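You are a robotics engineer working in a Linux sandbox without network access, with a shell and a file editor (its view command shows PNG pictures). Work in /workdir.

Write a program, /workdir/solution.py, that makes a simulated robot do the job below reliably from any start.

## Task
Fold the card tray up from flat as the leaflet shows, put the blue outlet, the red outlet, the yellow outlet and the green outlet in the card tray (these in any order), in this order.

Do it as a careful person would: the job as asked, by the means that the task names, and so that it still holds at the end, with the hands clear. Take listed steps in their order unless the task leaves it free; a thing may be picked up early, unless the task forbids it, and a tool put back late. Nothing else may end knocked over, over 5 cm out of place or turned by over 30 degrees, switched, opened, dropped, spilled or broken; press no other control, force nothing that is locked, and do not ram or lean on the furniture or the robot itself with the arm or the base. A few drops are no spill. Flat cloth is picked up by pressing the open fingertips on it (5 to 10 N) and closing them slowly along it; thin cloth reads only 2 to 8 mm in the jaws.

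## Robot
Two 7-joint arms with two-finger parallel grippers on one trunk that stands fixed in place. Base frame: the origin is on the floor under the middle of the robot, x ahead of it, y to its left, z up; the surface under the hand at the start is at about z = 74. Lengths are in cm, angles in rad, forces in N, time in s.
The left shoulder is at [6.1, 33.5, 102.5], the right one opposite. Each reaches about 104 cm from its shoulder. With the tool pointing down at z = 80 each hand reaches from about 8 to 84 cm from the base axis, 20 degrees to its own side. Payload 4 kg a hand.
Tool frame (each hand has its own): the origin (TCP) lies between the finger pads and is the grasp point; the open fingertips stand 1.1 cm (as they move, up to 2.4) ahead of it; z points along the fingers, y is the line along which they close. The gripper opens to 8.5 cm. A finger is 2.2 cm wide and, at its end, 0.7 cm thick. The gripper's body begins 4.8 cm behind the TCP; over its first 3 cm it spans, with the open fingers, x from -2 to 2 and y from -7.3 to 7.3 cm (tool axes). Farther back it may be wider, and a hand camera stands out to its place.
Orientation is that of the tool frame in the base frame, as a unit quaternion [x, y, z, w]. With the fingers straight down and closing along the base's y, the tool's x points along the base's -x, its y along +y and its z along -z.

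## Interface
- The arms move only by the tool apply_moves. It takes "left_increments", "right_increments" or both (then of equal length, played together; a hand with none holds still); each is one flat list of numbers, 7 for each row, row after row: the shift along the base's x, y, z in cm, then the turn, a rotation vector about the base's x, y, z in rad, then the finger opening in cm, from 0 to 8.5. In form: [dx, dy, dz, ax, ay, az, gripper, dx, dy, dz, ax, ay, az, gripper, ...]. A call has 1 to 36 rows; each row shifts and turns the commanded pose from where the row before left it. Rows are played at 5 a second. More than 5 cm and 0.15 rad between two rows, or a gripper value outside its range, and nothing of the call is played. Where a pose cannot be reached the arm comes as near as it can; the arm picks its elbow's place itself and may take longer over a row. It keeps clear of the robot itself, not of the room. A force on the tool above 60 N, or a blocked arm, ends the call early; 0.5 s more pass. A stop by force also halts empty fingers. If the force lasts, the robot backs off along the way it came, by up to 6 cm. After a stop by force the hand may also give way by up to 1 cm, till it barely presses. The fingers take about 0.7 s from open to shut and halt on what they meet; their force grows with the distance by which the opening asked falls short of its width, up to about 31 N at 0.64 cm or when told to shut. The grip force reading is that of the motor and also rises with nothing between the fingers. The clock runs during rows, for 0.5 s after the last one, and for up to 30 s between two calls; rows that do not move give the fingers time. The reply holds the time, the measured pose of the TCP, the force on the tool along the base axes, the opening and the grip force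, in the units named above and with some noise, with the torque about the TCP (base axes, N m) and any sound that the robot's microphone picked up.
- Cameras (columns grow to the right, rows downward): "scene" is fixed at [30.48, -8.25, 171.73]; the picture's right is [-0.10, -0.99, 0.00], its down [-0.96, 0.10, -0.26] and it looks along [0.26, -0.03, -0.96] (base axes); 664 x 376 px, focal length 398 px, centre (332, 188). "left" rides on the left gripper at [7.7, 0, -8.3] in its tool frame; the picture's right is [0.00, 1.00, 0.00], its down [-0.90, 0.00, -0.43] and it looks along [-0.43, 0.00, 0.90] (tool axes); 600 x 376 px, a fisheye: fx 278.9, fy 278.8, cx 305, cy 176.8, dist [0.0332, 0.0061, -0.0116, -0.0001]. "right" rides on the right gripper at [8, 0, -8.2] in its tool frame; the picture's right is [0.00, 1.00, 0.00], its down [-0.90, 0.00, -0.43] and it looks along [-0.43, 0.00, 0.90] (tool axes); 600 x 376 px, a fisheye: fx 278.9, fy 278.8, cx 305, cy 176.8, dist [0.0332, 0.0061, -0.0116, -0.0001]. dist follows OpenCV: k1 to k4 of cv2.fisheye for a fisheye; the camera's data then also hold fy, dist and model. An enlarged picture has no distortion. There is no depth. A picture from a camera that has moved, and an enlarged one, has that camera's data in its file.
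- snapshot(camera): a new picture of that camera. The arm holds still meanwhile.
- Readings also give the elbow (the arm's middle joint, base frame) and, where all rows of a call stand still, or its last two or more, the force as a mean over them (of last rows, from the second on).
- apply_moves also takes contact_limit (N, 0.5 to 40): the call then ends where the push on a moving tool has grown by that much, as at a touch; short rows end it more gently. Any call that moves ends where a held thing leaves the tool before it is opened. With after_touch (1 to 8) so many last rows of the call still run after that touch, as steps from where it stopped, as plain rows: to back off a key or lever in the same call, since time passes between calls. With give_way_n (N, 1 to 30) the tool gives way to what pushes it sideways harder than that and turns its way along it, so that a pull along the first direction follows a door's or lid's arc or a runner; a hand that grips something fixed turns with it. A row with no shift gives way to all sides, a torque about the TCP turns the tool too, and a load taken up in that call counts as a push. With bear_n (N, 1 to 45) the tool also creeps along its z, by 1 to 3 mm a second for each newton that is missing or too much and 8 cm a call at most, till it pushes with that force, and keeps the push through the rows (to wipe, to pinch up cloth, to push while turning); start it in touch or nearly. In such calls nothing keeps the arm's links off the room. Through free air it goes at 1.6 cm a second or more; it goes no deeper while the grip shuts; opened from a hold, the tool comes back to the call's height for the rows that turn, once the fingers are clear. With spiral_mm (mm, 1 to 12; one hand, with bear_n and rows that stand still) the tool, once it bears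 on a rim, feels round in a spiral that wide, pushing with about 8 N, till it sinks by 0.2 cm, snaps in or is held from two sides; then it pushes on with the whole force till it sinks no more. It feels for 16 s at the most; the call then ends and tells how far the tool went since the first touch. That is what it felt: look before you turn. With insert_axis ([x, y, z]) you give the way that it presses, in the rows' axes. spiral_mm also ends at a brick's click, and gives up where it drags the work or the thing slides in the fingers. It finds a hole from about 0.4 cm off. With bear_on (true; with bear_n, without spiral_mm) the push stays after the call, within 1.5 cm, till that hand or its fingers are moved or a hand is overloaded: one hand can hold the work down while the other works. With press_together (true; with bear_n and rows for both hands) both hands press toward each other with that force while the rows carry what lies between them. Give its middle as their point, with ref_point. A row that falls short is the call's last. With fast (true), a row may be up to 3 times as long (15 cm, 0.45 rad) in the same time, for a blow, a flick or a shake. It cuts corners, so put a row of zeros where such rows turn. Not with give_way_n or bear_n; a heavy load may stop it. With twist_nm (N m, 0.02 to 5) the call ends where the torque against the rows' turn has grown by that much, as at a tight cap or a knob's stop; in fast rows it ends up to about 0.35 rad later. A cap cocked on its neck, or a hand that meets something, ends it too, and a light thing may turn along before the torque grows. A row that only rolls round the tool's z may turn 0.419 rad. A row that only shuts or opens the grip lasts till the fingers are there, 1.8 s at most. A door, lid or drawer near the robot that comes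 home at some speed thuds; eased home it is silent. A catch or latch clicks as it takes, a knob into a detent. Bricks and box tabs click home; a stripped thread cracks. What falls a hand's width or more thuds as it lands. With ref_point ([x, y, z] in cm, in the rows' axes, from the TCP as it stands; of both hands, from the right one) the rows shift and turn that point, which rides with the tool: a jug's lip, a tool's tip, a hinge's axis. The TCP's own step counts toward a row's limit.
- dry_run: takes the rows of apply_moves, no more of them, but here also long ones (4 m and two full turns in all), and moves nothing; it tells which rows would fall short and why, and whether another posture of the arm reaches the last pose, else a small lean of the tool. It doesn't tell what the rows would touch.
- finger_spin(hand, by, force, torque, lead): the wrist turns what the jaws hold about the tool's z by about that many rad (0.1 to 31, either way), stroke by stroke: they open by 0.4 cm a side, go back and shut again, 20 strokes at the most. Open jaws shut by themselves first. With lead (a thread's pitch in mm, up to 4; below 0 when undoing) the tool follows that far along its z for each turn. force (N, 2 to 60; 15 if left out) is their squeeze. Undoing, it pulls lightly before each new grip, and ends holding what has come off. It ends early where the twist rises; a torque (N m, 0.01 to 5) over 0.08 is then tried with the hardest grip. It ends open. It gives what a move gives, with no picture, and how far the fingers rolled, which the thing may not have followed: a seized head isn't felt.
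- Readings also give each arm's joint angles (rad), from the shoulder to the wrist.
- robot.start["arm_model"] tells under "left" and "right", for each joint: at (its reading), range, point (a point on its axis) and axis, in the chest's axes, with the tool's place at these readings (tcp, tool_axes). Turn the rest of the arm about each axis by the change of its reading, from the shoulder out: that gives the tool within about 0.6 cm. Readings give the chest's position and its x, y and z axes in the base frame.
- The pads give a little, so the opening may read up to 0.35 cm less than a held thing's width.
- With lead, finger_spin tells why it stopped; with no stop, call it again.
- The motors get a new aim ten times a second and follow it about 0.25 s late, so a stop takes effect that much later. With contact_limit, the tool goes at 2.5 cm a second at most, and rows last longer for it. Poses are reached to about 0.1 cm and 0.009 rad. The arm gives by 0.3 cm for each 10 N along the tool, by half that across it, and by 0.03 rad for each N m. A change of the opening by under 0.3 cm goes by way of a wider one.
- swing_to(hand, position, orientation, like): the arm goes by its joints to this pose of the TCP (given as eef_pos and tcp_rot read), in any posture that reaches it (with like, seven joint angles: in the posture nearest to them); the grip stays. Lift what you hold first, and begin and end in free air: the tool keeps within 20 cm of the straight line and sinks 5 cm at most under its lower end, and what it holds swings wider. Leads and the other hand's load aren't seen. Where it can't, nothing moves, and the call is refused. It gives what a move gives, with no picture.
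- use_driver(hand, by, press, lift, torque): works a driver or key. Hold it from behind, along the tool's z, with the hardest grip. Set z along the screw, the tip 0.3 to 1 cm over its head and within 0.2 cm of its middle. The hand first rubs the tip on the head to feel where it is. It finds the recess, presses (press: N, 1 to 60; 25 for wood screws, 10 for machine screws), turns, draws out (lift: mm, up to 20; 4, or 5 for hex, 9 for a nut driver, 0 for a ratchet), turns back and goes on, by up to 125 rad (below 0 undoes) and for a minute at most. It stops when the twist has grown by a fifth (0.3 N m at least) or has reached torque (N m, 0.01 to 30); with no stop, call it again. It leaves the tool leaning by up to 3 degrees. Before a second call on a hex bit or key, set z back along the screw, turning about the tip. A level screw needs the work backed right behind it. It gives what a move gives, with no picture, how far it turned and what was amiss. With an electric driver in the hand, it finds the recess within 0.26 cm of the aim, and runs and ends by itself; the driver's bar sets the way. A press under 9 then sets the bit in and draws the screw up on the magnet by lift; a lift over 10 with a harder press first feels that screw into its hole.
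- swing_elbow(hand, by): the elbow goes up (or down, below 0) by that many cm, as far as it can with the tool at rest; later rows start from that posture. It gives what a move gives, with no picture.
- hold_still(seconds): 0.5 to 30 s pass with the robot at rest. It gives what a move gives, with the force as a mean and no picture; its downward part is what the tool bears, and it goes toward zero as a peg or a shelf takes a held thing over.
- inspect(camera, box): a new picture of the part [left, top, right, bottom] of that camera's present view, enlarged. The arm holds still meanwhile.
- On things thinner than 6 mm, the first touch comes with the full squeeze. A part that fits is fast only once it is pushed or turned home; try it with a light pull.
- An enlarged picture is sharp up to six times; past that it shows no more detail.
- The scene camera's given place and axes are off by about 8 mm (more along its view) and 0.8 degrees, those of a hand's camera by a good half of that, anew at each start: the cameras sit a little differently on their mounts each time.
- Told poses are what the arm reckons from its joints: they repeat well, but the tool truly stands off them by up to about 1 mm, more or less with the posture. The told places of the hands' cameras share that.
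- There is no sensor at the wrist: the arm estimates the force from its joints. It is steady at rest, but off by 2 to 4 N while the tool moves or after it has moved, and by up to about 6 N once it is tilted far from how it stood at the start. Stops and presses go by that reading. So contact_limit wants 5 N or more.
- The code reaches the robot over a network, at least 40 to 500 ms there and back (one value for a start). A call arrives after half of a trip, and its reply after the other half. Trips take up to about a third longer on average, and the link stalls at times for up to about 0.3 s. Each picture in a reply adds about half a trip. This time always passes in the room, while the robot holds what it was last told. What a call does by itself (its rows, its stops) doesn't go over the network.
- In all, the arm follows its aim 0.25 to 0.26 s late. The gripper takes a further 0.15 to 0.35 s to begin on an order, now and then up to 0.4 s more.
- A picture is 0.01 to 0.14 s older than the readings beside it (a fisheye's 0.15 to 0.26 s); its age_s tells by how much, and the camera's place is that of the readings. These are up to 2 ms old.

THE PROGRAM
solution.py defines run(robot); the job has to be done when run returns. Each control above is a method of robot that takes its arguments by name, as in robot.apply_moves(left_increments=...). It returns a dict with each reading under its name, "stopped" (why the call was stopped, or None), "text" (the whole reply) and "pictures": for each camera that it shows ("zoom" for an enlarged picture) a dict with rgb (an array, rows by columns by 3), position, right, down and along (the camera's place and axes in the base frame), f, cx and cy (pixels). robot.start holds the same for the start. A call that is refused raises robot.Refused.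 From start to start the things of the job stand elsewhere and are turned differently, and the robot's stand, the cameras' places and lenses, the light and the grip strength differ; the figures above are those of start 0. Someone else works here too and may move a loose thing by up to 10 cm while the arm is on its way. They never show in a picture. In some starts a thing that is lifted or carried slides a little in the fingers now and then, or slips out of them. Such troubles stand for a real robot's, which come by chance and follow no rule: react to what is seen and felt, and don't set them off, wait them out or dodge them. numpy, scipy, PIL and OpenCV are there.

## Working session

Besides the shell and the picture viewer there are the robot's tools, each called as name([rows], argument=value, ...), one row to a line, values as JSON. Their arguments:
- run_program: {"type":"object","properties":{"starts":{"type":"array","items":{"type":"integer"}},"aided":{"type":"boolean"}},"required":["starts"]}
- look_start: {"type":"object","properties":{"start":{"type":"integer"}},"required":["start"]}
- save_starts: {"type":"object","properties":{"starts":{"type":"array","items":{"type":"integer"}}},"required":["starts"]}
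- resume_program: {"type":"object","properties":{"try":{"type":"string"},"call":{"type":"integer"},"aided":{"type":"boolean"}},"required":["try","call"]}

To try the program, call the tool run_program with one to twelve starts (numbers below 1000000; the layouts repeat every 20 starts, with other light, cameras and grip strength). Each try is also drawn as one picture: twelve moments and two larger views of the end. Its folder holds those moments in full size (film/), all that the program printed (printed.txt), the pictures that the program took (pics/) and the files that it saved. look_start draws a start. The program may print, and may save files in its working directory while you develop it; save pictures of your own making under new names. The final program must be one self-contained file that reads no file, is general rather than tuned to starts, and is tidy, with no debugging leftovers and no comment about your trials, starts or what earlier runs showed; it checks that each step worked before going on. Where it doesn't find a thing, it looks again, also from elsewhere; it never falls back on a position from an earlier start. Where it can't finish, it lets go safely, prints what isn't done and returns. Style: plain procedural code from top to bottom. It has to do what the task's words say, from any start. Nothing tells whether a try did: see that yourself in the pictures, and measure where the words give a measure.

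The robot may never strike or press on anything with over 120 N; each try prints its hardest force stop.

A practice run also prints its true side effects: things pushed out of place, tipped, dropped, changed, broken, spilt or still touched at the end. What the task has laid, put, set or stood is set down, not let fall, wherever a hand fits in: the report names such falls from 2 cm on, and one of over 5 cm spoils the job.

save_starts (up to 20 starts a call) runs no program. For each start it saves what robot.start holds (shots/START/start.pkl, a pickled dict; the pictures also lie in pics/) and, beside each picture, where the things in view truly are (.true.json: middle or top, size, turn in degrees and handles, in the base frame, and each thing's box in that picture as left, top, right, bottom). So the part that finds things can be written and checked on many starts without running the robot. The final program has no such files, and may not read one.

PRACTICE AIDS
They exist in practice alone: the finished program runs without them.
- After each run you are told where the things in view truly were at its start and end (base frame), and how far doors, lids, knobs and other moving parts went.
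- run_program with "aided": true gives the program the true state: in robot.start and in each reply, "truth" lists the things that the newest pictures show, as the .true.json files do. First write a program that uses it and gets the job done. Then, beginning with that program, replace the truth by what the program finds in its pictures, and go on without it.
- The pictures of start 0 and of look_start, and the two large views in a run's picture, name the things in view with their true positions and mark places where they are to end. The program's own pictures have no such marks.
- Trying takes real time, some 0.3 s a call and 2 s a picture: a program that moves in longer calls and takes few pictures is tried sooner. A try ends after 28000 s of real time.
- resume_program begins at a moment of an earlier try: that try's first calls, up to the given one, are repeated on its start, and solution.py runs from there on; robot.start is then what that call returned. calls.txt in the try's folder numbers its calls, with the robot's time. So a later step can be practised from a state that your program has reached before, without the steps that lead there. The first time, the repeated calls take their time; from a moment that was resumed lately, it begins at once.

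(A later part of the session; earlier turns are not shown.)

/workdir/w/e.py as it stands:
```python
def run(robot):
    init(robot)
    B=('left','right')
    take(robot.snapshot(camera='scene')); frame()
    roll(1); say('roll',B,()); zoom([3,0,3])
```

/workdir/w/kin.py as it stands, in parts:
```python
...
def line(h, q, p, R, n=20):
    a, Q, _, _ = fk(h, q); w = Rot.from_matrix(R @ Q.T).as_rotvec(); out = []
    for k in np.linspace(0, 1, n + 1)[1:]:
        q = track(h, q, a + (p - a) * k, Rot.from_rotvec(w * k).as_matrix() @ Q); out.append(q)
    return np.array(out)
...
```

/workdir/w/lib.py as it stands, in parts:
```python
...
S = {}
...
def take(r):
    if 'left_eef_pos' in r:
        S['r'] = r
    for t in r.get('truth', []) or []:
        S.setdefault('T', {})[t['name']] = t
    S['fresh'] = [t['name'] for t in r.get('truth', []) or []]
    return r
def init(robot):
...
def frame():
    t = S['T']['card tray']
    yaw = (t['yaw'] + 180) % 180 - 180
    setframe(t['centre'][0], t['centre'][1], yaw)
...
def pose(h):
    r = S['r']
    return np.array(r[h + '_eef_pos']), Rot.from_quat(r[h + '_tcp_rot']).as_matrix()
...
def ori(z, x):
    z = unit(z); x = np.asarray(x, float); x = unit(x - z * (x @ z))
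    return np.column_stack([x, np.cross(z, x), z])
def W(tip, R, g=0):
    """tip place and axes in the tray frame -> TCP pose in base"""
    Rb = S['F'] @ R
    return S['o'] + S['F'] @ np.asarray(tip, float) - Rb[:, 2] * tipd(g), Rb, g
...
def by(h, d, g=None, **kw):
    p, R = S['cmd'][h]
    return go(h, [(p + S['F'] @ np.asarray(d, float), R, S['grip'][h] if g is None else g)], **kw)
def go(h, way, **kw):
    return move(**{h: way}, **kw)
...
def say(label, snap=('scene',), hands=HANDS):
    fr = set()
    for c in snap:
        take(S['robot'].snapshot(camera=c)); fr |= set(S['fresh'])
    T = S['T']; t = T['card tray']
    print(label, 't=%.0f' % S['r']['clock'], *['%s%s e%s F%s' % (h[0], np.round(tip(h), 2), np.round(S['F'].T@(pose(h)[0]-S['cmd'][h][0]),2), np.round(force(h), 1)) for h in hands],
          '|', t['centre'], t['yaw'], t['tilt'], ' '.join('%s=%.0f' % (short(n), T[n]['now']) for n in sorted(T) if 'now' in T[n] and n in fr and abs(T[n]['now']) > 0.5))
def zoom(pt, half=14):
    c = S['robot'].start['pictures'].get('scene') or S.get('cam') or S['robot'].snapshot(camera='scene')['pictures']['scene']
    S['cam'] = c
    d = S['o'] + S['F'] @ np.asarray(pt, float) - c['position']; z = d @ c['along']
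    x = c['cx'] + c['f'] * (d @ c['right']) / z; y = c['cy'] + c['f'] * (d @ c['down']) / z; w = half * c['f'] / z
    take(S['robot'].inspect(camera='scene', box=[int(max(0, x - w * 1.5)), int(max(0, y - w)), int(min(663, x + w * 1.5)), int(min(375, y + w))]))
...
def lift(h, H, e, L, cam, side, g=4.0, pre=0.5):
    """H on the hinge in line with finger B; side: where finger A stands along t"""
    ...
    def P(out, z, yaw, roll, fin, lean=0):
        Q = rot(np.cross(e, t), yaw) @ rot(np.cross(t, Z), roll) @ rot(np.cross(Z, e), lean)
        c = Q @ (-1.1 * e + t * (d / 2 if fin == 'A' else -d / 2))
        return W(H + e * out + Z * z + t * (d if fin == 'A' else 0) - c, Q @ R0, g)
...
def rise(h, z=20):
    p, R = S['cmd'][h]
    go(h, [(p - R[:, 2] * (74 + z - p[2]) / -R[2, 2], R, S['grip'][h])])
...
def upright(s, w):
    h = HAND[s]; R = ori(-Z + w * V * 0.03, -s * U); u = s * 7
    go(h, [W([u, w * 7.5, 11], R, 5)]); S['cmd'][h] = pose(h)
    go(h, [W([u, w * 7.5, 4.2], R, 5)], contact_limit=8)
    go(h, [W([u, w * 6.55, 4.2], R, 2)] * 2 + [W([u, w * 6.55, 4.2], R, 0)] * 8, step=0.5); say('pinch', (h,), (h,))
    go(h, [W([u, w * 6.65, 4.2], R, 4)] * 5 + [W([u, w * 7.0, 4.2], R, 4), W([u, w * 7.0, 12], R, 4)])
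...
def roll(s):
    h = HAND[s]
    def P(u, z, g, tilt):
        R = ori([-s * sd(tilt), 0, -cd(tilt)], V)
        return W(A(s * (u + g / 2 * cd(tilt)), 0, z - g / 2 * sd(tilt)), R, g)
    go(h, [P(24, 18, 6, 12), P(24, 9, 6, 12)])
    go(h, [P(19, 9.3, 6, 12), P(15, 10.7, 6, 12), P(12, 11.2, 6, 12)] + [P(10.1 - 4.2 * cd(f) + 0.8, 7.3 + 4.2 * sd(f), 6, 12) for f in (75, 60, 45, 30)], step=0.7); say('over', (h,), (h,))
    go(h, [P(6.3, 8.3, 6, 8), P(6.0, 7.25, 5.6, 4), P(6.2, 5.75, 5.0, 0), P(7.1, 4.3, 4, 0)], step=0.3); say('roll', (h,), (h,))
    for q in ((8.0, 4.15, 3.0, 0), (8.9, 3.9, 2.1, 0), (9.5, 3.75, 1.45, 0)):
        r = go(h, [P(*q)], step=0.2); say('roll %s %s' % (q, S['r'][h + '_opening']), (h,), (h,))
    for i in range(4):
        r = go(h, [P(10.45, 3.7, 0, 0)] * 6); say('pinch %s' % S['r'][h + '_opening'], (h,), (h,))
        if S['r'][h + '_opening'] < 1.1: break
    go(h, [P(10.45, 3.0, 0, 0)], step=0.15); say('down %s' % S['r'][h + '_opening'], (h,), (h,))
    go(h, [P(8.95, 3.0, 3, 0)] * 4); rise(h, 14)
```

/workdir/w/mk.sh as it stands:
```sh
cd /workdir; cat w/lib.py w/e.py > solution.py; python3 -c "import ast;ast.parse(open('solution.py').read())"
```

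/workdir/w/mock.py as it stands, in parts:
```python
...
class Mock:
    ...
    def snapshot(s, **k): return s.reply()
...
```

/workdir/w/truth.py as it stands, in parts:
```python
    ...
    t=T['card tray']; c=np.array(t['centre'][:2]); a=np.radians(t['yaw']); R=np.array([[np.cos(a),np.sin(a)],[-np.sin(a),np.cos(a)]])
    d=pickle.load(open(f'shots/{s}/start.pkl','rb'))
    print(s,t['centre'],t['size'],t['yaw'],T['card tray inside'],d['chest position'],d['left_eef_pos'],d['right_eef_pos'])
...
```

resume_program(try="024_start13", call=94, aided=true)

```text
start 13: the program ran to its end; ended at 288 s after 28 calls; force stops 0; side effects: shelf tray is still touched; picture: runs/026_start13/film.png
truly, at the start (base frame, cm): card tray middle [37.9, -0.8, 74.1], turned -96.0 degrees; blue outlet middle [65.1, 19.7, 76.9], turned -180.0 degrees; card tray inside top [38.3, -0.8, 74.3], turned -96.0 degrees; red outlet middle [59.6, 5.5, 76.9], turned 179.0 degrees; yellow outlet middle [64.3, -6.5, 76.9], turned 89.0 degrees; green outlet middle [63.0, -20.0, 76.9], turned -9.0 degrees; card tray left back ear middle [49.1, 11.7, 74.1], turned to 0.0 degrees (shut 90.0, open 0.0); card tray left wall top middle [39.6, 17.1, 74.1], turned to 0.0 degrees (shut 90.0, open 0.0); card tray left inner wall middle [40.0, 20.8, 74.1], turned to 0.0 degrees (shut 90.0, open 0.0); card tray left outer wall middle [39.3, 13.4, 74.1], turned to 0.0 degrees (shut 90.0, open 0.0); card tray right back ear middle [46.4, -15.2, 74.1], turned to 0.0 degrees (shut 90.0, open 0.0); card tray right outer wall middle [36.5, -15.0, 74.1], turned to 0.0 degrees (shut 90.0, open 0.0); card tray right wall top middle [36.1, -18.7, 74.1], turned to 0.0 degrees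 (shut 90.0, open 0.0); card tray back wall middle [47.9, -1.8, 74.1], turned to 0.0 degrees (shut 90.0, open 0.0); card tray right inner wall middle [35.7, -22.4, 74.1], turned to 0.0 degrees (shut 90.0, open 0.0); card tray left front ear middle [29.3, 13.6, 74.1], turned to 0.0 degrees (shut 90.0, open 0.0)
truly, at the end (base frame, cm): card tray middle [41.8, -0.4, 74.1], turned -90.0 degrees; blue outlet middle [65.1, 19.7, 76.9], turned -180.0 degrees; card tray inside top [42.2, -0.4, 74.3], turned -90.0 degrees; red outlet middle [59.6, 5.5, 76.9], turned 179.0 degrees; yellow outlet middle [64.3, -6.5, 76.9], turned 89.0 degrees; green outlet middle [63.0, -20.0, 76.9], turned -9.0 degrees; card tray right inner wall middle [41.8, -12.4, 81.9], turned to 40.1 degrees (shut 90.0, open 0.0); card tray front wall middle [34.9, -0.4, 77.6], turned to 86.1 degrees (shut 90.0, open 0.0); card tray back wall middle [48.7, -0.4, 77.6], turned to 86.1 degrees (shut 90.0, open 0.0); card tray right wall top middle [41.8, -15.4, 79.8], turned to 56.8 degrees (shut 90.0, open 0.0); card tray left outer wall middle [41.8, 13.9, 74.2], turned to 0.1 degrees (shut 90.0, open 0.0); card tray right front ear middle [37.9, -11.1, 77.6], turned to 86.0 degrees (shut 90.0, open 0.0); card tray right back ear middle [45.7, -11.1, 77.6], turned to 85.4 degrees (shut 90.0, open 0.0); card tray right outer wall middle [41.8, -13.4, 76.8], turned to 51.1 degrees (shut 90.0, open 0.0); card tray left front ear middle [34.2, 13.0, 77.4], turned to -14.2 degrees (shut 90.0, open 0.0); card tray left back ear middle [49.4, 13.0, 77.4], turned to -13.5 degrees (shut 90.0, open 0.0)
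truly, parts that move: card tray left back ear turns from 90 (shut) to 0 (open) degrees: 0 at the start, -13.5 to 0 on the way, -13.5 at the end; card tray left wall top turns from 90 (shut) to 0 (open) degrees: 0 at the start, 0 to 0 on the way, -0 at the end; card tray left inner wall turns from 90 (shut) to 0 (open) degrees: 0 at the start, 0 to 0 on the way, 0 at the end; card tray left outer wall turns from 90 (shut) to 0 (open) degrees: 0 at the start, 0 to 0.1 on the way, 0.1 at the end; card tray right back ear turns from 90 (shut) to 0 (open) degrees: 0 at the start, 0 to 90 on the way, 85.4 at the end; card tray right outer wall turns from 90 (shut) to 0 (open) degrees: 0 at the start, 0 to 90.4 on the way, 51.1 at the end; card tray right wall top turns from 90 (shut) to 0 (open) degrees: 0 at the start, 0 to 99.3 on the way, 56.8 at the end; card tray back wall turns from 90 (shut) to 0 (open) degrees: 0 at the start, 0 to 86.7 on the way, 86.1 at the end
over t=261 r[10.25  0.08  8.89] e[0.05 0.08 0.12] F[2.7 2.  1.6] | [41.7, -0.3, 74.1] -90.0 0 BW=86 FW=81 LBE=-14 LFE=-14 RBE=90 RFE=92 RIW=10 ROW=90 RWT=49
roll t=266 r[9.06 0.08 4.46] e[-0.04  0.08  0.17] F[1.1 2.7 4.2] | [41.8, -0.3, 74.1] -90.0 0 BW=86 FW=85 LBE=-14 LFE=-14 RBE=90 RFE=93 RIW=36 ROW=90 RWT=93
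roll (8.0, 4.15, 3.0, 0) 3.15 t=267 r[9.46 0.04 4.29] e[-0.04  0.04  0.13] F[ 0.1 -0.7  3. ] | [41.8, -0.3, 74.1] -90.0 0 BW=86 FW=86 LBE=-14 LFE=-14 RBE=90 RFE=90 RIW=39 ROW=90 RWT=99
roll (8.9, 3.9, 2.1, 0) 2.28 t=269 r[9.91 0.05 4.12] e[-0.04  0.05  0.21] F[ 1.1 -0.6  3.4] | [41.8, -0.3, 74.1] -90.0 0 BW=86 FW=86 LBE=-14 LFE=-14 RBE=90 RFE=90 RIW=54 ROW=90 RWT=99
roll (9.5, 3.75, 1.45, 0) 1.88 t=271 r[10.16  0.05  4.04] e[-0.04  0.05  0.28] F[ 1.8 -0.1  5.3] | [41.8, -0.4, 74.1] -90.0 0 BW=86 FW=86 LBE=-14 LFE=-14 RBE=90 RFE=90 RIW=63 ROW=90 RWT=98
pinch 1.84 t=273 r[10.23  0.05  4.04] e[-0.2   0.05  0.35] F[0.7 0.3 8.3] | [41.8, -0.4, 74.1] -90.0 0 BW=86 FW=86 LBE=-14 LFE=-14 RBE=90 RFE=90 RIW=65 ROW=89 RWT=97
pinch 1.81 t=276 r[10.24  0.06  4.05] e[-0.19  0.06  0.36] F[0.1 0.7 8.3] | [41.8, -0.4, 74.1] -90.0 0 BW=86 FW=86 LBE=-14 LFE=-14 RBE=90 RFE=90 RIW=66 ROW=89 RWT=96
pinch 1.81 t=278 r[10.25  0.06  4.05] e[-0.18  0.06  0.36] F[-1.5  1.   6.8] | [41.8, -0.4, 74.1] -90.0 0 BW=86 FW=86 LBE=-14 LFE=-14 RBE=90 RFE=90 RIW=67 ROW=89 RWT=96
pinch 1.81 t=280 r[10.25  0.07  4.06] e[-0.18  0.07  0.37] F[-1.   1.8  5.4] | [41.8, -0.4, 74.1] -90.0 0 BW=86 FW=86 LBE=-14 LFE=-14 RBE=90 RFE=90 RIW=68 ROW=89 RWT=95
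down 1.81 t=282 r[10.26  0.07  4.05] e[-0.17  0.07  1.06] F[ 1.4 -0.6 20.6] | [41.8, -0.4, 74.1] -90.0 0 BW=86 FW=86 LBE=-14 LFE=-14 RBE=90 RFE=90 RIW=68 ROW=89 RWT=95
roll t=287 | [41.8, -0.4, 74.1] -90.0 0 BW=86 FW=86 LBE=-14 LFE=-14 RBE=85 RFE=86 RIW=40 ROW=51 RWT=57
```

```bash
cd /workdir
python3 - <<'E'
s=open('w/lib.py').read()
a=s.index("    go(h, [P(6.3, 8.3"); 
s=s[:a]+'''    go(h, [P(6.3, 8.3, 6, 8), P(6.0, 7.25, 5.6, 4), P(6.1, 5.75, 5.1, 0), P(6.8, 3.9, 4.3, 0), P(7.9, 2.4, 3.1, 0)], step=0.3); say('roll', (h,), (h,))
    for q in ((8.9, 2.0, 2.1, 0),):
        r = go(h, [P(*q)], step=0.2); say('roll %s %s' % (q, S['r'][h + '_opening']), (h,), (h,))
    for i in range(5):
        r = go(h, [P(10.45, 2.2 + 0.25 * i, 0, 0)] * 6); say('pinch %s' % S['r'][h + '_opening'], (h,), (h,))
        if S['r'][h + '_opening'] < 1.15: break
    go(h, [P(10.45, 1.9, 0, 0)], step=0.15); say('down %s' % S['r'][h + '_opening'], (h,), (h,))
    go(h, [P(8.95, 1.9, 3, 0)] * 4); rise(h, 14)
'''
open('w/lib.py','w').write(s)
E
sh w/mk.sh
```

```text
(no output)
```

resume_program(try="024_start13", call=94, aided=true)

```text
start 13: the program ran to its end; ended at 281 s after 18 calls; force stops 0; side effects: shelf tray is still touched; picture: runs/027_start13/film.png
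truly, at the start (base frame, cm): card tray middle [37.9, -0.8, 74.1], turned -96.0 degrees; blue outlet middle [65.1, 19.7, 76.9], turned -180.0 degrees; card tray inside top [38.3, -0.8, 74.3], turned -96.0 degrees; red outlet middle [59.6, 5.5, 76.9], turned 179.0 degrees; yellow outlet middle [64.3, -6.5, 76.9], turned 89.0 degrees; green outlet middle [63.0, -20.0, 76.9], turned -9.0 degrees; card tray left back ear middle [49.1, 11.7, 74.1], turned to 0.0 degrees (shut 90.0, open 0.0); card tray left wall top middle [39.6, 17.1, 74.1], turned to 0.0 degrees (shut 90.0, open 0.0); card tray left inner wall middle [40.0, 20.8, 74.1], turned to 0.0 degrees (shut 90.0, open 0.0); card tray left outer wall middle [39.3, 13.4, 74.1], turned to 0.0 degrees (shut 90.0, open 0.0); card tray right back ear middle [46.4, -15.2, 74.1], turned to 0.0 degrees (shut 90.0, open 0.0); card tray right outer wall middle [36.5, -15.0, 74.1], turned to 0.0 degrees (shut 90.0, open 0.0); card tray right wall top middle [36.1, -18.7, 74.1], turned to 0.0 degrees (shut 90.0, open 0.0); card tray back wall middle [47.9, -1.8, 74.1], turned to 0.0 degrees (shut 90.0, open 0.0); card tray right inner wall middle [35.7, -22.4, 74.1], turned to 0.0 degrees (shut 90.0, open 0.0); card tray left front ear middle [29.3, 13.6, 74.1], turned to 0.0 degrees (shut 90.0, open 0.0)
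truly, at the end (base frame, cm): card tray middle [41.8, -0.4, 74.1], turned -90.0 degrees; blue outlet middle [65.1, 19.7, 76.9], turned -180.0 degrees; card tray inside top [42.2, -0.4, 74.3], turned -90.0 degrees; red outlet middle [59.6, 5.5, 76.9], turned 179.0 degrees; yellow outlet middle [64.3, -6.5, 76.9], turned 89.0 degrees; green outlet middle [63.0, -20.0, 76.9], turned -9.0 degrees; card tray right wall top middle [41.8, -10.9, 81.0], turned to 75.7 degrees (shut 90.0, open 0.0); card tray front wall middle [34.8, -0.4, 77.6], turned to 85.3 degrees (shut 90.0, open 0.0); card tray back wall middle [48.7, -0.4, 77.6], turned to 86.0 degrees (shut 90.0, open 0.0); card tray right inner wall middle [41.8, -10.5, 77.8], turned to 103.6 degrees (shut 90.0, open 0.0); card tray right outer wall middle [41.8, -11.2, 77.6], turned to 89.7 degrees (shut 90.0, open 0.0); card tray left outer wall middle [41.8, 13.9, 74.2], turned to 0.1 degrees (shut 90.0, open 0.0); card tray right front ear middle [37.9, -10.9, 77.7], turned to 89.6 degrees (shut 90.0, open 0.0); card tray right back ear middle [45.7, -10.9, 77.6], turned to 89.6 degrees (shut 90.0, open 0.0); card tray left front ear middle [34.1, 13.0, 77.3], turned to -14.2 degrees (shut 90.0, open 0.0); card tray left back ear middle [49.4, 13.0, 77.4], turned to -13.5 degrees (shut 90.0, open 0.0)
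truly, parts that move: card tray left back ear turns from 90 (shut) to 0 (open) degrees: 0 at the start, -13.5 to 0 on the way, -13.5 at the end; card tray left wall top turns from 90 (shut) to 0 (open) degrees: 0 at the start, 0 to 0 on the way, -0 at the end; card tray left inner wall turns from 90 (shut) to 0 (open) degrees: 0 at the start, 0 to 0 on the way, 0 at the end; card tray left outer wall turns from 90 (shut) to 0 (open) degrees: 0 at the start, 0 to 0.1 on the way, 0.1 at the end; card tray right back ear turns from 90 (shut) to 0 (open) degrees: 0 at the start, 0 to 90 on the way, 89.6 at the end; card tray right outer wall turns from 90 (shut) to 0 (open) degrees: 0 at the start, 0 to 90.4 on the way, 89.7 at the end; card tray right wall top turns from 90 (shut) to 0 (open) degrees: 0 at the start, 0 to 94.4 on the way, 75.7 at the end; card tray back wall turns from 90 (shut) to 0 (open) degrees: 0 at the start, 0 to 86.7 on the way, 86 at the end
over t=261 r[10.25  0.08  8.89] e[0.05 0.08 0.12] F[2.7 2.  1.6] | [41.7, -0.3, 74.1] -90.0 0 BW=86 FW=81 LBE=-14 LFE=-14 RBE=90 RFE=92 RIW=10 ROW=90 RWT=49
roll t=268 r[9.49 0.02 2.44] e[0.04 0.02 0.03] F[-0.9  0.8  0.7] | [41.8, -0.3, 74.1] -90.0 0 BW=86 FW=85 LBE=-14 LFE=-14 RBE=90 RFE=90 RIW=60 ROW=89 RWT=93
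roll (8.9, 2.0, 2.1, 0) 2.36 t=270 r[9.91 0.06 2.24] e[-0.04  0.06  0.23] F[-0.1  0.3  3.5] | [41.8, -0.3, 74.1] -90.0 0 BW=86 FW=85 LBE=-14 LFE=-14 RBE=90 RFE=90 RIW=69 ROW=89 RWT=94
pinch 0.91 t=273 r[10.61  0.06  2.35] e[0.15 0.06 0.18] F[2.6 0.4 4.3] | [41.8, -0.4, 74.1] -90.0 0 BW=86 FW=85 LBE=-14 LFE=-14 RBE=90 RFE=90 RIW=108 ROW=90 RWT=72
down 0.91 t=274 r[10.6   0.06  2.35] e[0.14 0.06 0.48] F[ 4.5  0.1 11.5] | [41.8, -0.4, 74.1] -90.0 0 BW=86 FW=85 LBE=-14 LFE=-14 RBE=90 RFE=90 RIW=108 ROW=90 RWT=72
roll t=279 | [41.8, -0.4, 74.1] -90.0 0 BW=86 FW=85 LBE=-14 LFE=-14 RBE=90 RFE=90 RIW=104 ROW=90 RWT=76
```

```bash
cd /workdir
cat > w/e.py <<'E'
def run(robot):
    init(robot)
    B=('left','right')
    take(robot.snapshot(camera='scene')); frame()
    old = robot.apply_moves
    def am(**k):
        r = old(**k)
        x = [l for l in r['text'].split('\n') if not l.split(':')[0].startswith(('left_','right_','chest','clock')) and 'joints allow' not in l]
        if x: print('   >>', x)
        return r
    robot.apply_moves = am
    roll(1); say('roll',B,())
    R = ori(-Z, -U); h='right'
    go(h, [W([10.45, 0, 10], R)]); S['cmd'][h]=pose(h)
    go(h, [W([10.45, 0, 6.6], R)], step=0.2, contact_limit=8); say('touch',(h,),(h,))
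    for i in range(3):
        by(h,[0,0,-0.3]); say('press',(h,),(h,))
    rise(h, 16); say('end',B,())
    go(h,[W([2,0,12],ori([0.5,0,-1],-U))]) if 0 else None
    take(robot.inspect(camera='right', box=[150,60,450,330])); zoom([8,0,3],10)
E
sh w/mk.sh
```

```text
(no output)
```

resume_program(try="024_start13", call=94, aided=true)

```text
start 13: the program ran to its end; ended at 296 s after 31 calls; force stops 0; side effects: shelf tray is still touched; picture: runs/028_start13/film.png
truly, at the start (base frame, cm): card tray middle [37.9, -0.8, 74.1], turned -96.0 degrees; blue outlet middle [65.1, 19.7, 76.9], turned -180.0 degrees; card tray inside top [38.3, -0.8, 74.3], turned -96.0 degrees; red outlet middle [59.6, 5.5, 76.9], turned 179.0 degrees; yellow outlet middle [64.3, -6.5, 76.9], turned 89.0 degrees; green outlet middle [63.0, -20.0, 76.9], turned -9.0 degrees; card tray left back ear middle [49.1, 11.7, 74.1], turned to 0.0 degrees (shut 90.0, open 0.0); card tray left wall top middle [39.6, 17.1, 74.1], turned to 0.0 degrees (shut 90.0, open 0.0); card tray left inner wall middle [40.0, 20.8, 74.1], turned to 0.0 degrees (shut 90.0, open 0.0); card tray left outer wall middle [39.3, 13.4, 74.1], turned to 0.0 degrees (shut 90.0, open 0.0); card tray right back ear middle [46.4, -15.2, 74.1], turned to 0.0 degrees (shut 90.0, open 0.0); card tray right outer wall middle [36.5, -15.0, 74.1], turned to 0.0 degrees (shut 90.0, open 0.0); card tray right wall top middle [36.1, -18.7, 74.1], turned to 0.0 degrees (shut 90.0, open 0.0); card tray back wall middle [47.9, -1.8, 74.1], turned to 0.0 degrees (shut 90.0, open 0.0); card tray right inner wall middle [35.7, -22.4, 74.1], turned to 0.0 degrees (shut 90.0, open 0.0); card tray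 left front ear middle [29.3, 13.6, 74.1], turned to 0.0 degrees (shut 90.0, open 0.0)
truly, at the end (base frame, cm): card tray middle [41.8, -0.4, 74.1], turned -90.0 degrees; blue outlet middle [65.1, 19.7, 76.9], turned -180.0 degrees; card tray inside top [42.2, -0.4, 74.3], turned -90.0 degrees; red outlet middle [59.6, 5.5, 76.9], turned 179.0 degrees; yellow outlet middle [64.3, -6.5, 76.9], turned 89.0 degrees; green outlet middle [63.0, -20.0, 76.9], turned -9.0 degrees; card tray front wall middle [34.9, -0.4, 77.6], turned to 85.3 degrees (shut 90.0, open 0.0); card tray back wall middle [48.7, -0.4, 77.6], turned to 86.0 degrees (shut 90.0, open 0.0); card tray right wall top middle [41.8, -10.9, 81.0], turned to 87.5 degrees (shut 90.0, open 0.0); card tray left outer wall middle [41.8, 13.9, 74.2], turned to 0.1 degrees (shut 90.0, open 0.0); card tray left front ear middle [34.1, 13.0, 77.3], turned to -14.2 degrees (shut 90.0, open 0.0); card tray left back ear middle [49.4, 13.0, 77.4], turned to -13.5 degrees (shut 90.0, open 0.0); card tray right inner wall middle [41.8, -10.5, 77.6], turned to 91.8 degrees (shut 90.0, open 0.0); card tray right outer wall middle [41.8, -11.3, 77.6], turned to 89.6 degrees (shut 90.0, open 0.0); card tray right front ear middle [37.9, -10.9, 77.7], turned to 89.5 degrees (shut 90.0, open 0.0); card tray right back ear middle [45.7, -10.9, 77.6], turned to 89.6 degrees (shut 90.0, open 0.0)
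truly, parts that move: card tray left back ear turns from 90 (shut) to 0 (open) degrees: 0 at the start, -13.5 to 0 on the way, -13.5 at the end; card tray left wall top turns from 90 (shut) to 0 (open) degrees: 0 at the start, 0 to 0 on the way, -0 at the end; card tray left inner wall turns from 90 (shut) to 0 (open) degrees: 0 at the start, 0 to 0 on the way, 0 at the end; card tray left outer wall turns from 90 (shut) to 0 (open) degrees: 0 at the start, 0 to 0.1 on the way, 0.1 at the end; card tray right back ear turns from 90 (shut) to 0 (open) degrees: 0 at the start, 0 to 90 on the way, 89.6 at the end; card tray right outer wall turns from 90 (shut) to 0 (open) degrees: 0 at the start, 0 to 90.4 on the way, 89.6 at the end; card tray right wall top turns from 90 (shut) to 0 (open) degrees: 0 at the start, 0 to 94.4 on the way, 87.5 at the end; card tray back wall turns from 90 (shut) to 0 (open) degrees: 0 at the start, 0 to 86.7 on the way, 86 at the end
over t=261 r[10.25  0.08  8.89] e[0.05 0.08 0.12] F[2.7 2.  1.6] | [41.7, -0.3, 74.1] -90.0 0 BW=86 FW=81 LBE=-14 LFE=-14 RBE=90 RFE=92 RIW=10 ROW=90 RWT=49
roll t=268 r[9.49 0.02 2.44] e[0.04 0.02 0.03] F[-0.9  0.8  0.7] | [41.8, -0.3, 74.1] -90.0 0 BW=86 FW=85 LBE=-14 LFE=-14 RBE=90 RFE=90 RIW=60 ROW=89 RWT=93
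roll (8.9, 2.0, 2.1, 0) 2.36 t=270 r[9.91 0.06 2.24] e[-0.04  0.06  0.23] F[-0.1  0.3  3.5] | [41.8, -0.3, 74.1] -90.0 0 BW=86 FW=85 LBE=-14 LFE=-14 RBE=90 RFE=90 RIW=69 ROW=89 RWT=94
pinch 0.91 t=273 r[10.61  0.06  2.35] e[0.15 0.06 0.18] F[2.6 0.4 4.3] | [41.8, -0.4, 74.1] -90.0 0 BW=86 FW=85 LBE=-14 LFE=-14 RBE=90 RFE=90 RIW=108 ROW=90 RWT=72
down 0.91 t=274 r[10.6   0.06  2.35] e[0.14 0.06 0.48] F[ 4.5  0.1 11.5] | [41.8, -0.4, 74.1] -90.0 0 BW=86 FW=85 LBE=-14 LFE=-14 RBE=90 RFE=90 RIW=108 ROW=90 RWT=72
roll t=279 | [41.8, -0.4, 74.1] -90.0 0 BW=86 FW=85 LBE=-14 LFE=-14 RBE=90 RFE=90 RIW=104 ROW=90 RWT=76
   >> ['heard: click, click', "stopped in row 18 (right hand): the force on the tool changed by as much as was asked; the commanded pose now lies on the row's line, as far along as the tool got"]
TXT heard: click, click
touch t=288 r[10.42  0.11  7.15] e[-0.03  0.1  -0.  ] F[0.8 2.8 1.7] | [41.8, -0.4, 74.1] -90.0 0 BW=86 FW=85 LBE=-14 LFE=-14 RBE=90 RFE=90 RIW=98 ROW=90 RWT=81
press t=289 r[10.41  0.07  7.12] e[-0.04  0.06  0.27] F[0.9 2.3 5.9] | [41.8, -0.4, 74.1] -90.0 0 BW=86 FW=85 LBE=-14 LFE=-14 RBE=90 RFE=90 RIW=98 ROW=90 RWT=81
press t=291 r[10.36  0.09  7.12] e[-0.09  0.1   0.57] F[-0.1  0.2 12.5] | [41.8, -0.4, 74.1] -90.0 0 BW=86 FW=85 LBE=-14 LFE=-14 RBE=90 RFE=90 RIW=97 ROW=90 RWT=82
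press t=292 r[10.32  0.06  7.04] e[-0.13  0.06  0.79] F[ 1.5 -1.8 18.7] | [41.8, -0.4, 74.1] -90.0 0 BW=86 FW=85 LBE=-14 LFE=-14 RBE=90 RFE=90 RIW=92 ROW=90 RWT=88
end t=294 | [41.8, -0.4, 74.1] -90.0 0 BW=86 FW=85 LBE=-14 LFE=-14 RBE=90 RFE=90 RIW=92 ROW=90 RWT=88
```

```bash
cd /workdir
cp w/lib.py w/lib_mech_ok.py; cat w/ortho.py; python3 - <<'E'
import sys; sys.path.insert(0,'w')
import pickle, numpy as np, cv2
def proj(c,P):
    d=P-np.array(c['position']); z=d@np.array(c['along'])
    return (c['cx']+c['f']*(d@np.array(c['right']))/z).astype('f4'), (c['cy']+c['f']*(d@np.array(c['down']))/z).astype('f4')
T=[]
for s in range(20):
    c=pickle.load(open(f'shots/{s}/start.pkl','rb'))['pictures']['scene']
    X,Y=np.meshgrid(np.linspace(100,10,270),np.linspace(60,-60,360),indexing='ij')
    im=cv2.remap(c['rgb'],*proj(c,np.dstack([X,Y,X*0+74])),1)[:,:,::-1].copy()
    for x in (20,40,60,80): cv2.line(im,(0,(100-x)*3),(8,(100-x)*3),(0,0,255),1)
    cv2.putText(im,str(s),(10,20),0,.7,(0,0,255),2); T.append(im)
cv2.imwrite('w/g.png',np.vstack([np.hstack(T[i:i+5]) for i in range(0,20,5)]))
print({k:(v if k!='rgb' else v.shape) for k,v in pickle.load(open('shots/0/start.pkl','rb'))['pictures']['left'].items()})
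E
```

```text
import pickle,numpy as np,cv2
def project(c,P):
    d=P-np.asarray(c['position']); x=d@np.asarray(c['right']); y=d@np.asarray(c['down']); z=d@np.asarray(c['along'])
    if c.get('model')=='fisheye':
        r=np.hypot(x,y)+1e-9; t=np.arctan2(r,z); k=c['dist']; s=t*(1+k[0]*t**2+k[1]*t**4+k[2]*t**6+k[3]*t**8)/r
    else: s=1/z
    return np.stack([c['cx']+c['f']*x*s,c['cy']+c.get('fy',c['f'])*y*s],-1)
def ortho(c,o,yaw,u0,u1,v0,v1,k,z=74.3):
    u,v=np.meshgrid(np.arange(u0,u1,1/k),np.arange(v1,v0,-1/k)); a=np.radians(yaw)
    P=np.stack([o[0]+u*np.cos(a)-v*np.sin(a),o[1]+u*np.sin(a)+v*np.cos(a),z+0*u],-1)
    p=project(c,P).astype(np.float32)-0.5
    return cv2.remap(np.ascontiguousarray(c['rgb'][:,:,::-1]),p[...,0],p[...,1],cv2.INTER_CUBIC)
if __name__=='__main__':
    out,T=pickle.load(open('runs/012_start15/geo.pkl','rb'))
    print({k:v for k,v in out[1].items() if k!='rgb'})
    ims=[]
    for c,u0 in ((out[1],7),(out[3],-27)):
        im=ortho(c,(43.3,-3.5),-86.9,u0,u0+20,-15,15,36)
        for u in range(u0,u0+20):
            for v in range(-15,15): cv2.circle(im,((u-u0)*36,(15-v)*36),2 if u%5 or v%5 else 4,(0,0,255),-1)
        ims.append(im)
    cv2.imwrite('w/a.png',np.hstack(ims))
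{'position': array([ 45.12,  12.57, 110.47]), 'right': array([-1.5e-03,  1.0e+00, -4.0e-04]), 'down': array([0.9029, 0.0015, 0.4298]), 'along': array([ 4.298e-01,  3.000e-04, -9.030e-01]), 'f': 278.9, 'cx': 305.0, 'cy': 176.8, 'fy': 278.8, 'dist': array([ 0.0332,  0.0061, -0.0116, -0.0001]), 'model': 'fisheye', 'age_s': 0.179, 'rgb': (376, 600, 3)}
```

View /workdir/w/g.png

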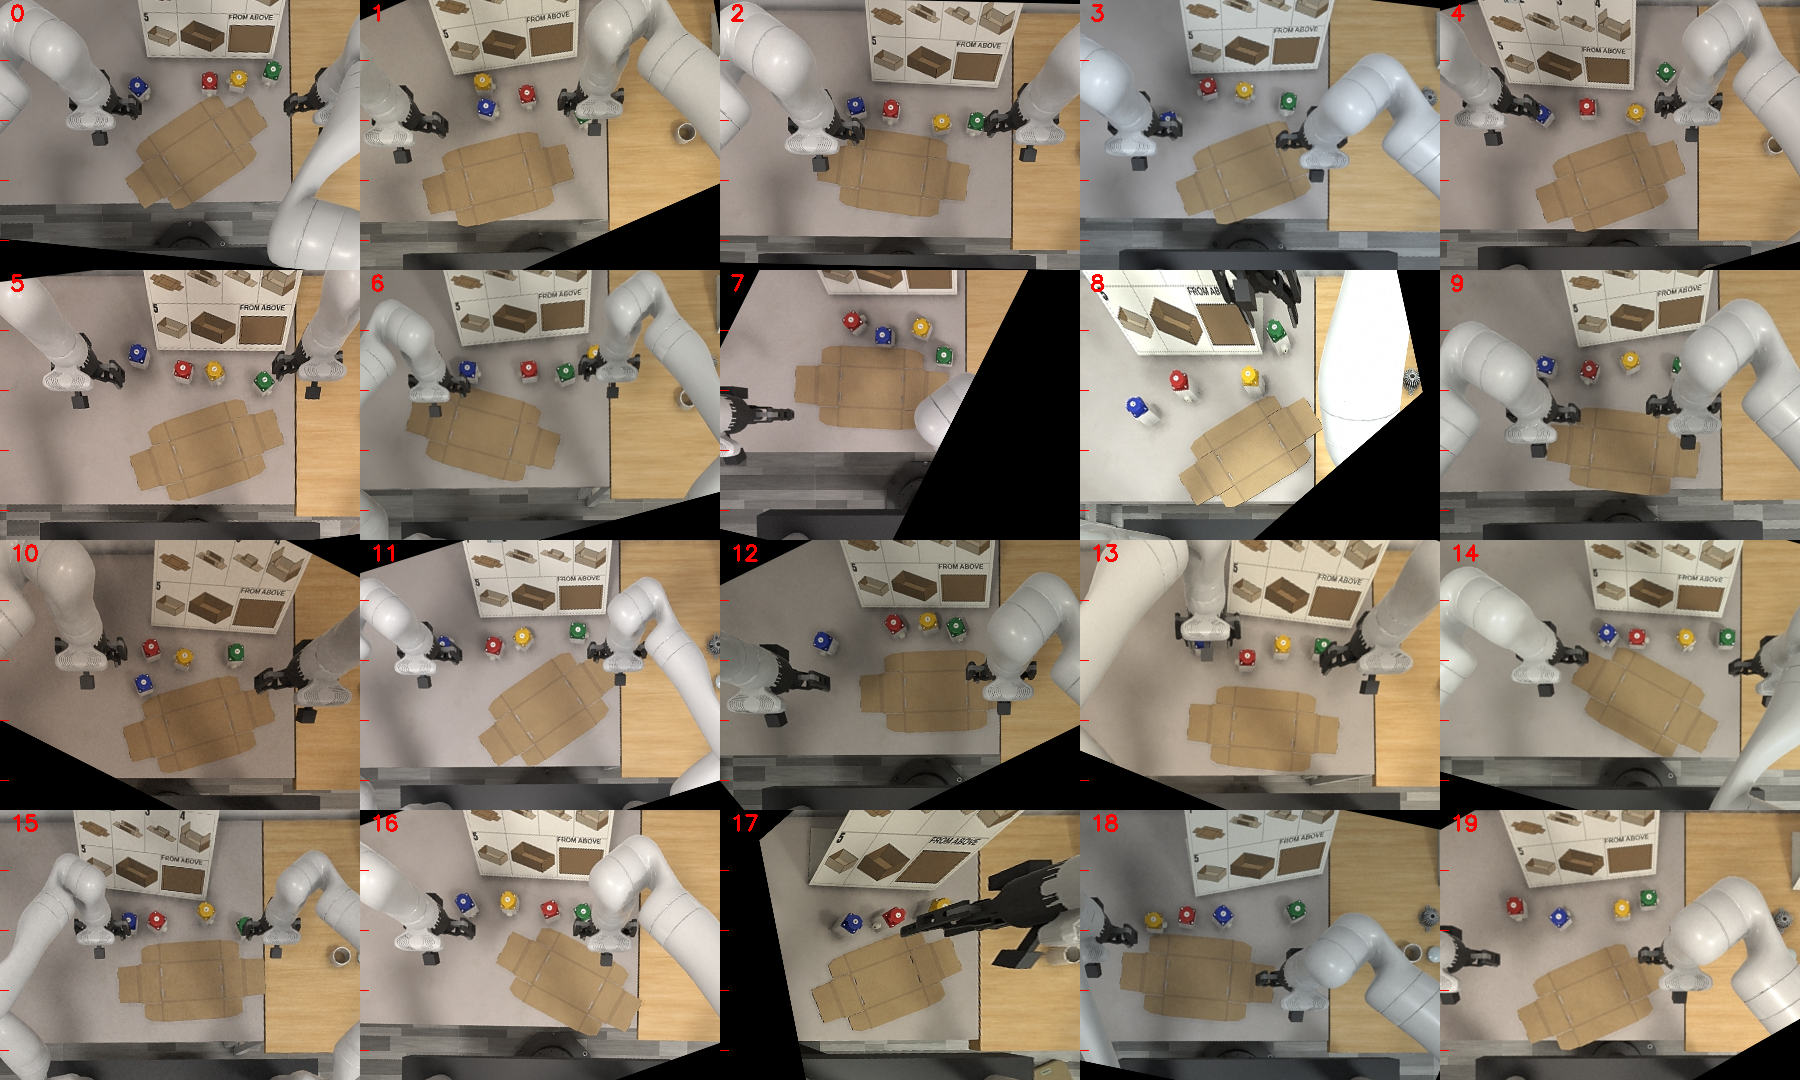

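```bash
cd /workdir; ls; ls w; cat w/mk.sh
```

```text
pics
runs
shots
solution.py
start0
w
a.png
e.py
g.png
grid.py
kin.py
lib.py
lib_mech_ok.py
m0.png
m12.png
m18.png
m6.png
mk.sh
mock.py
mont.py
ortho.py
t1.py
truth.py
cd /workdir; cat w/lib.py w/e.py > solution.py; python3 -c "import ast;ast.parse(open('solution.py').read())"
```

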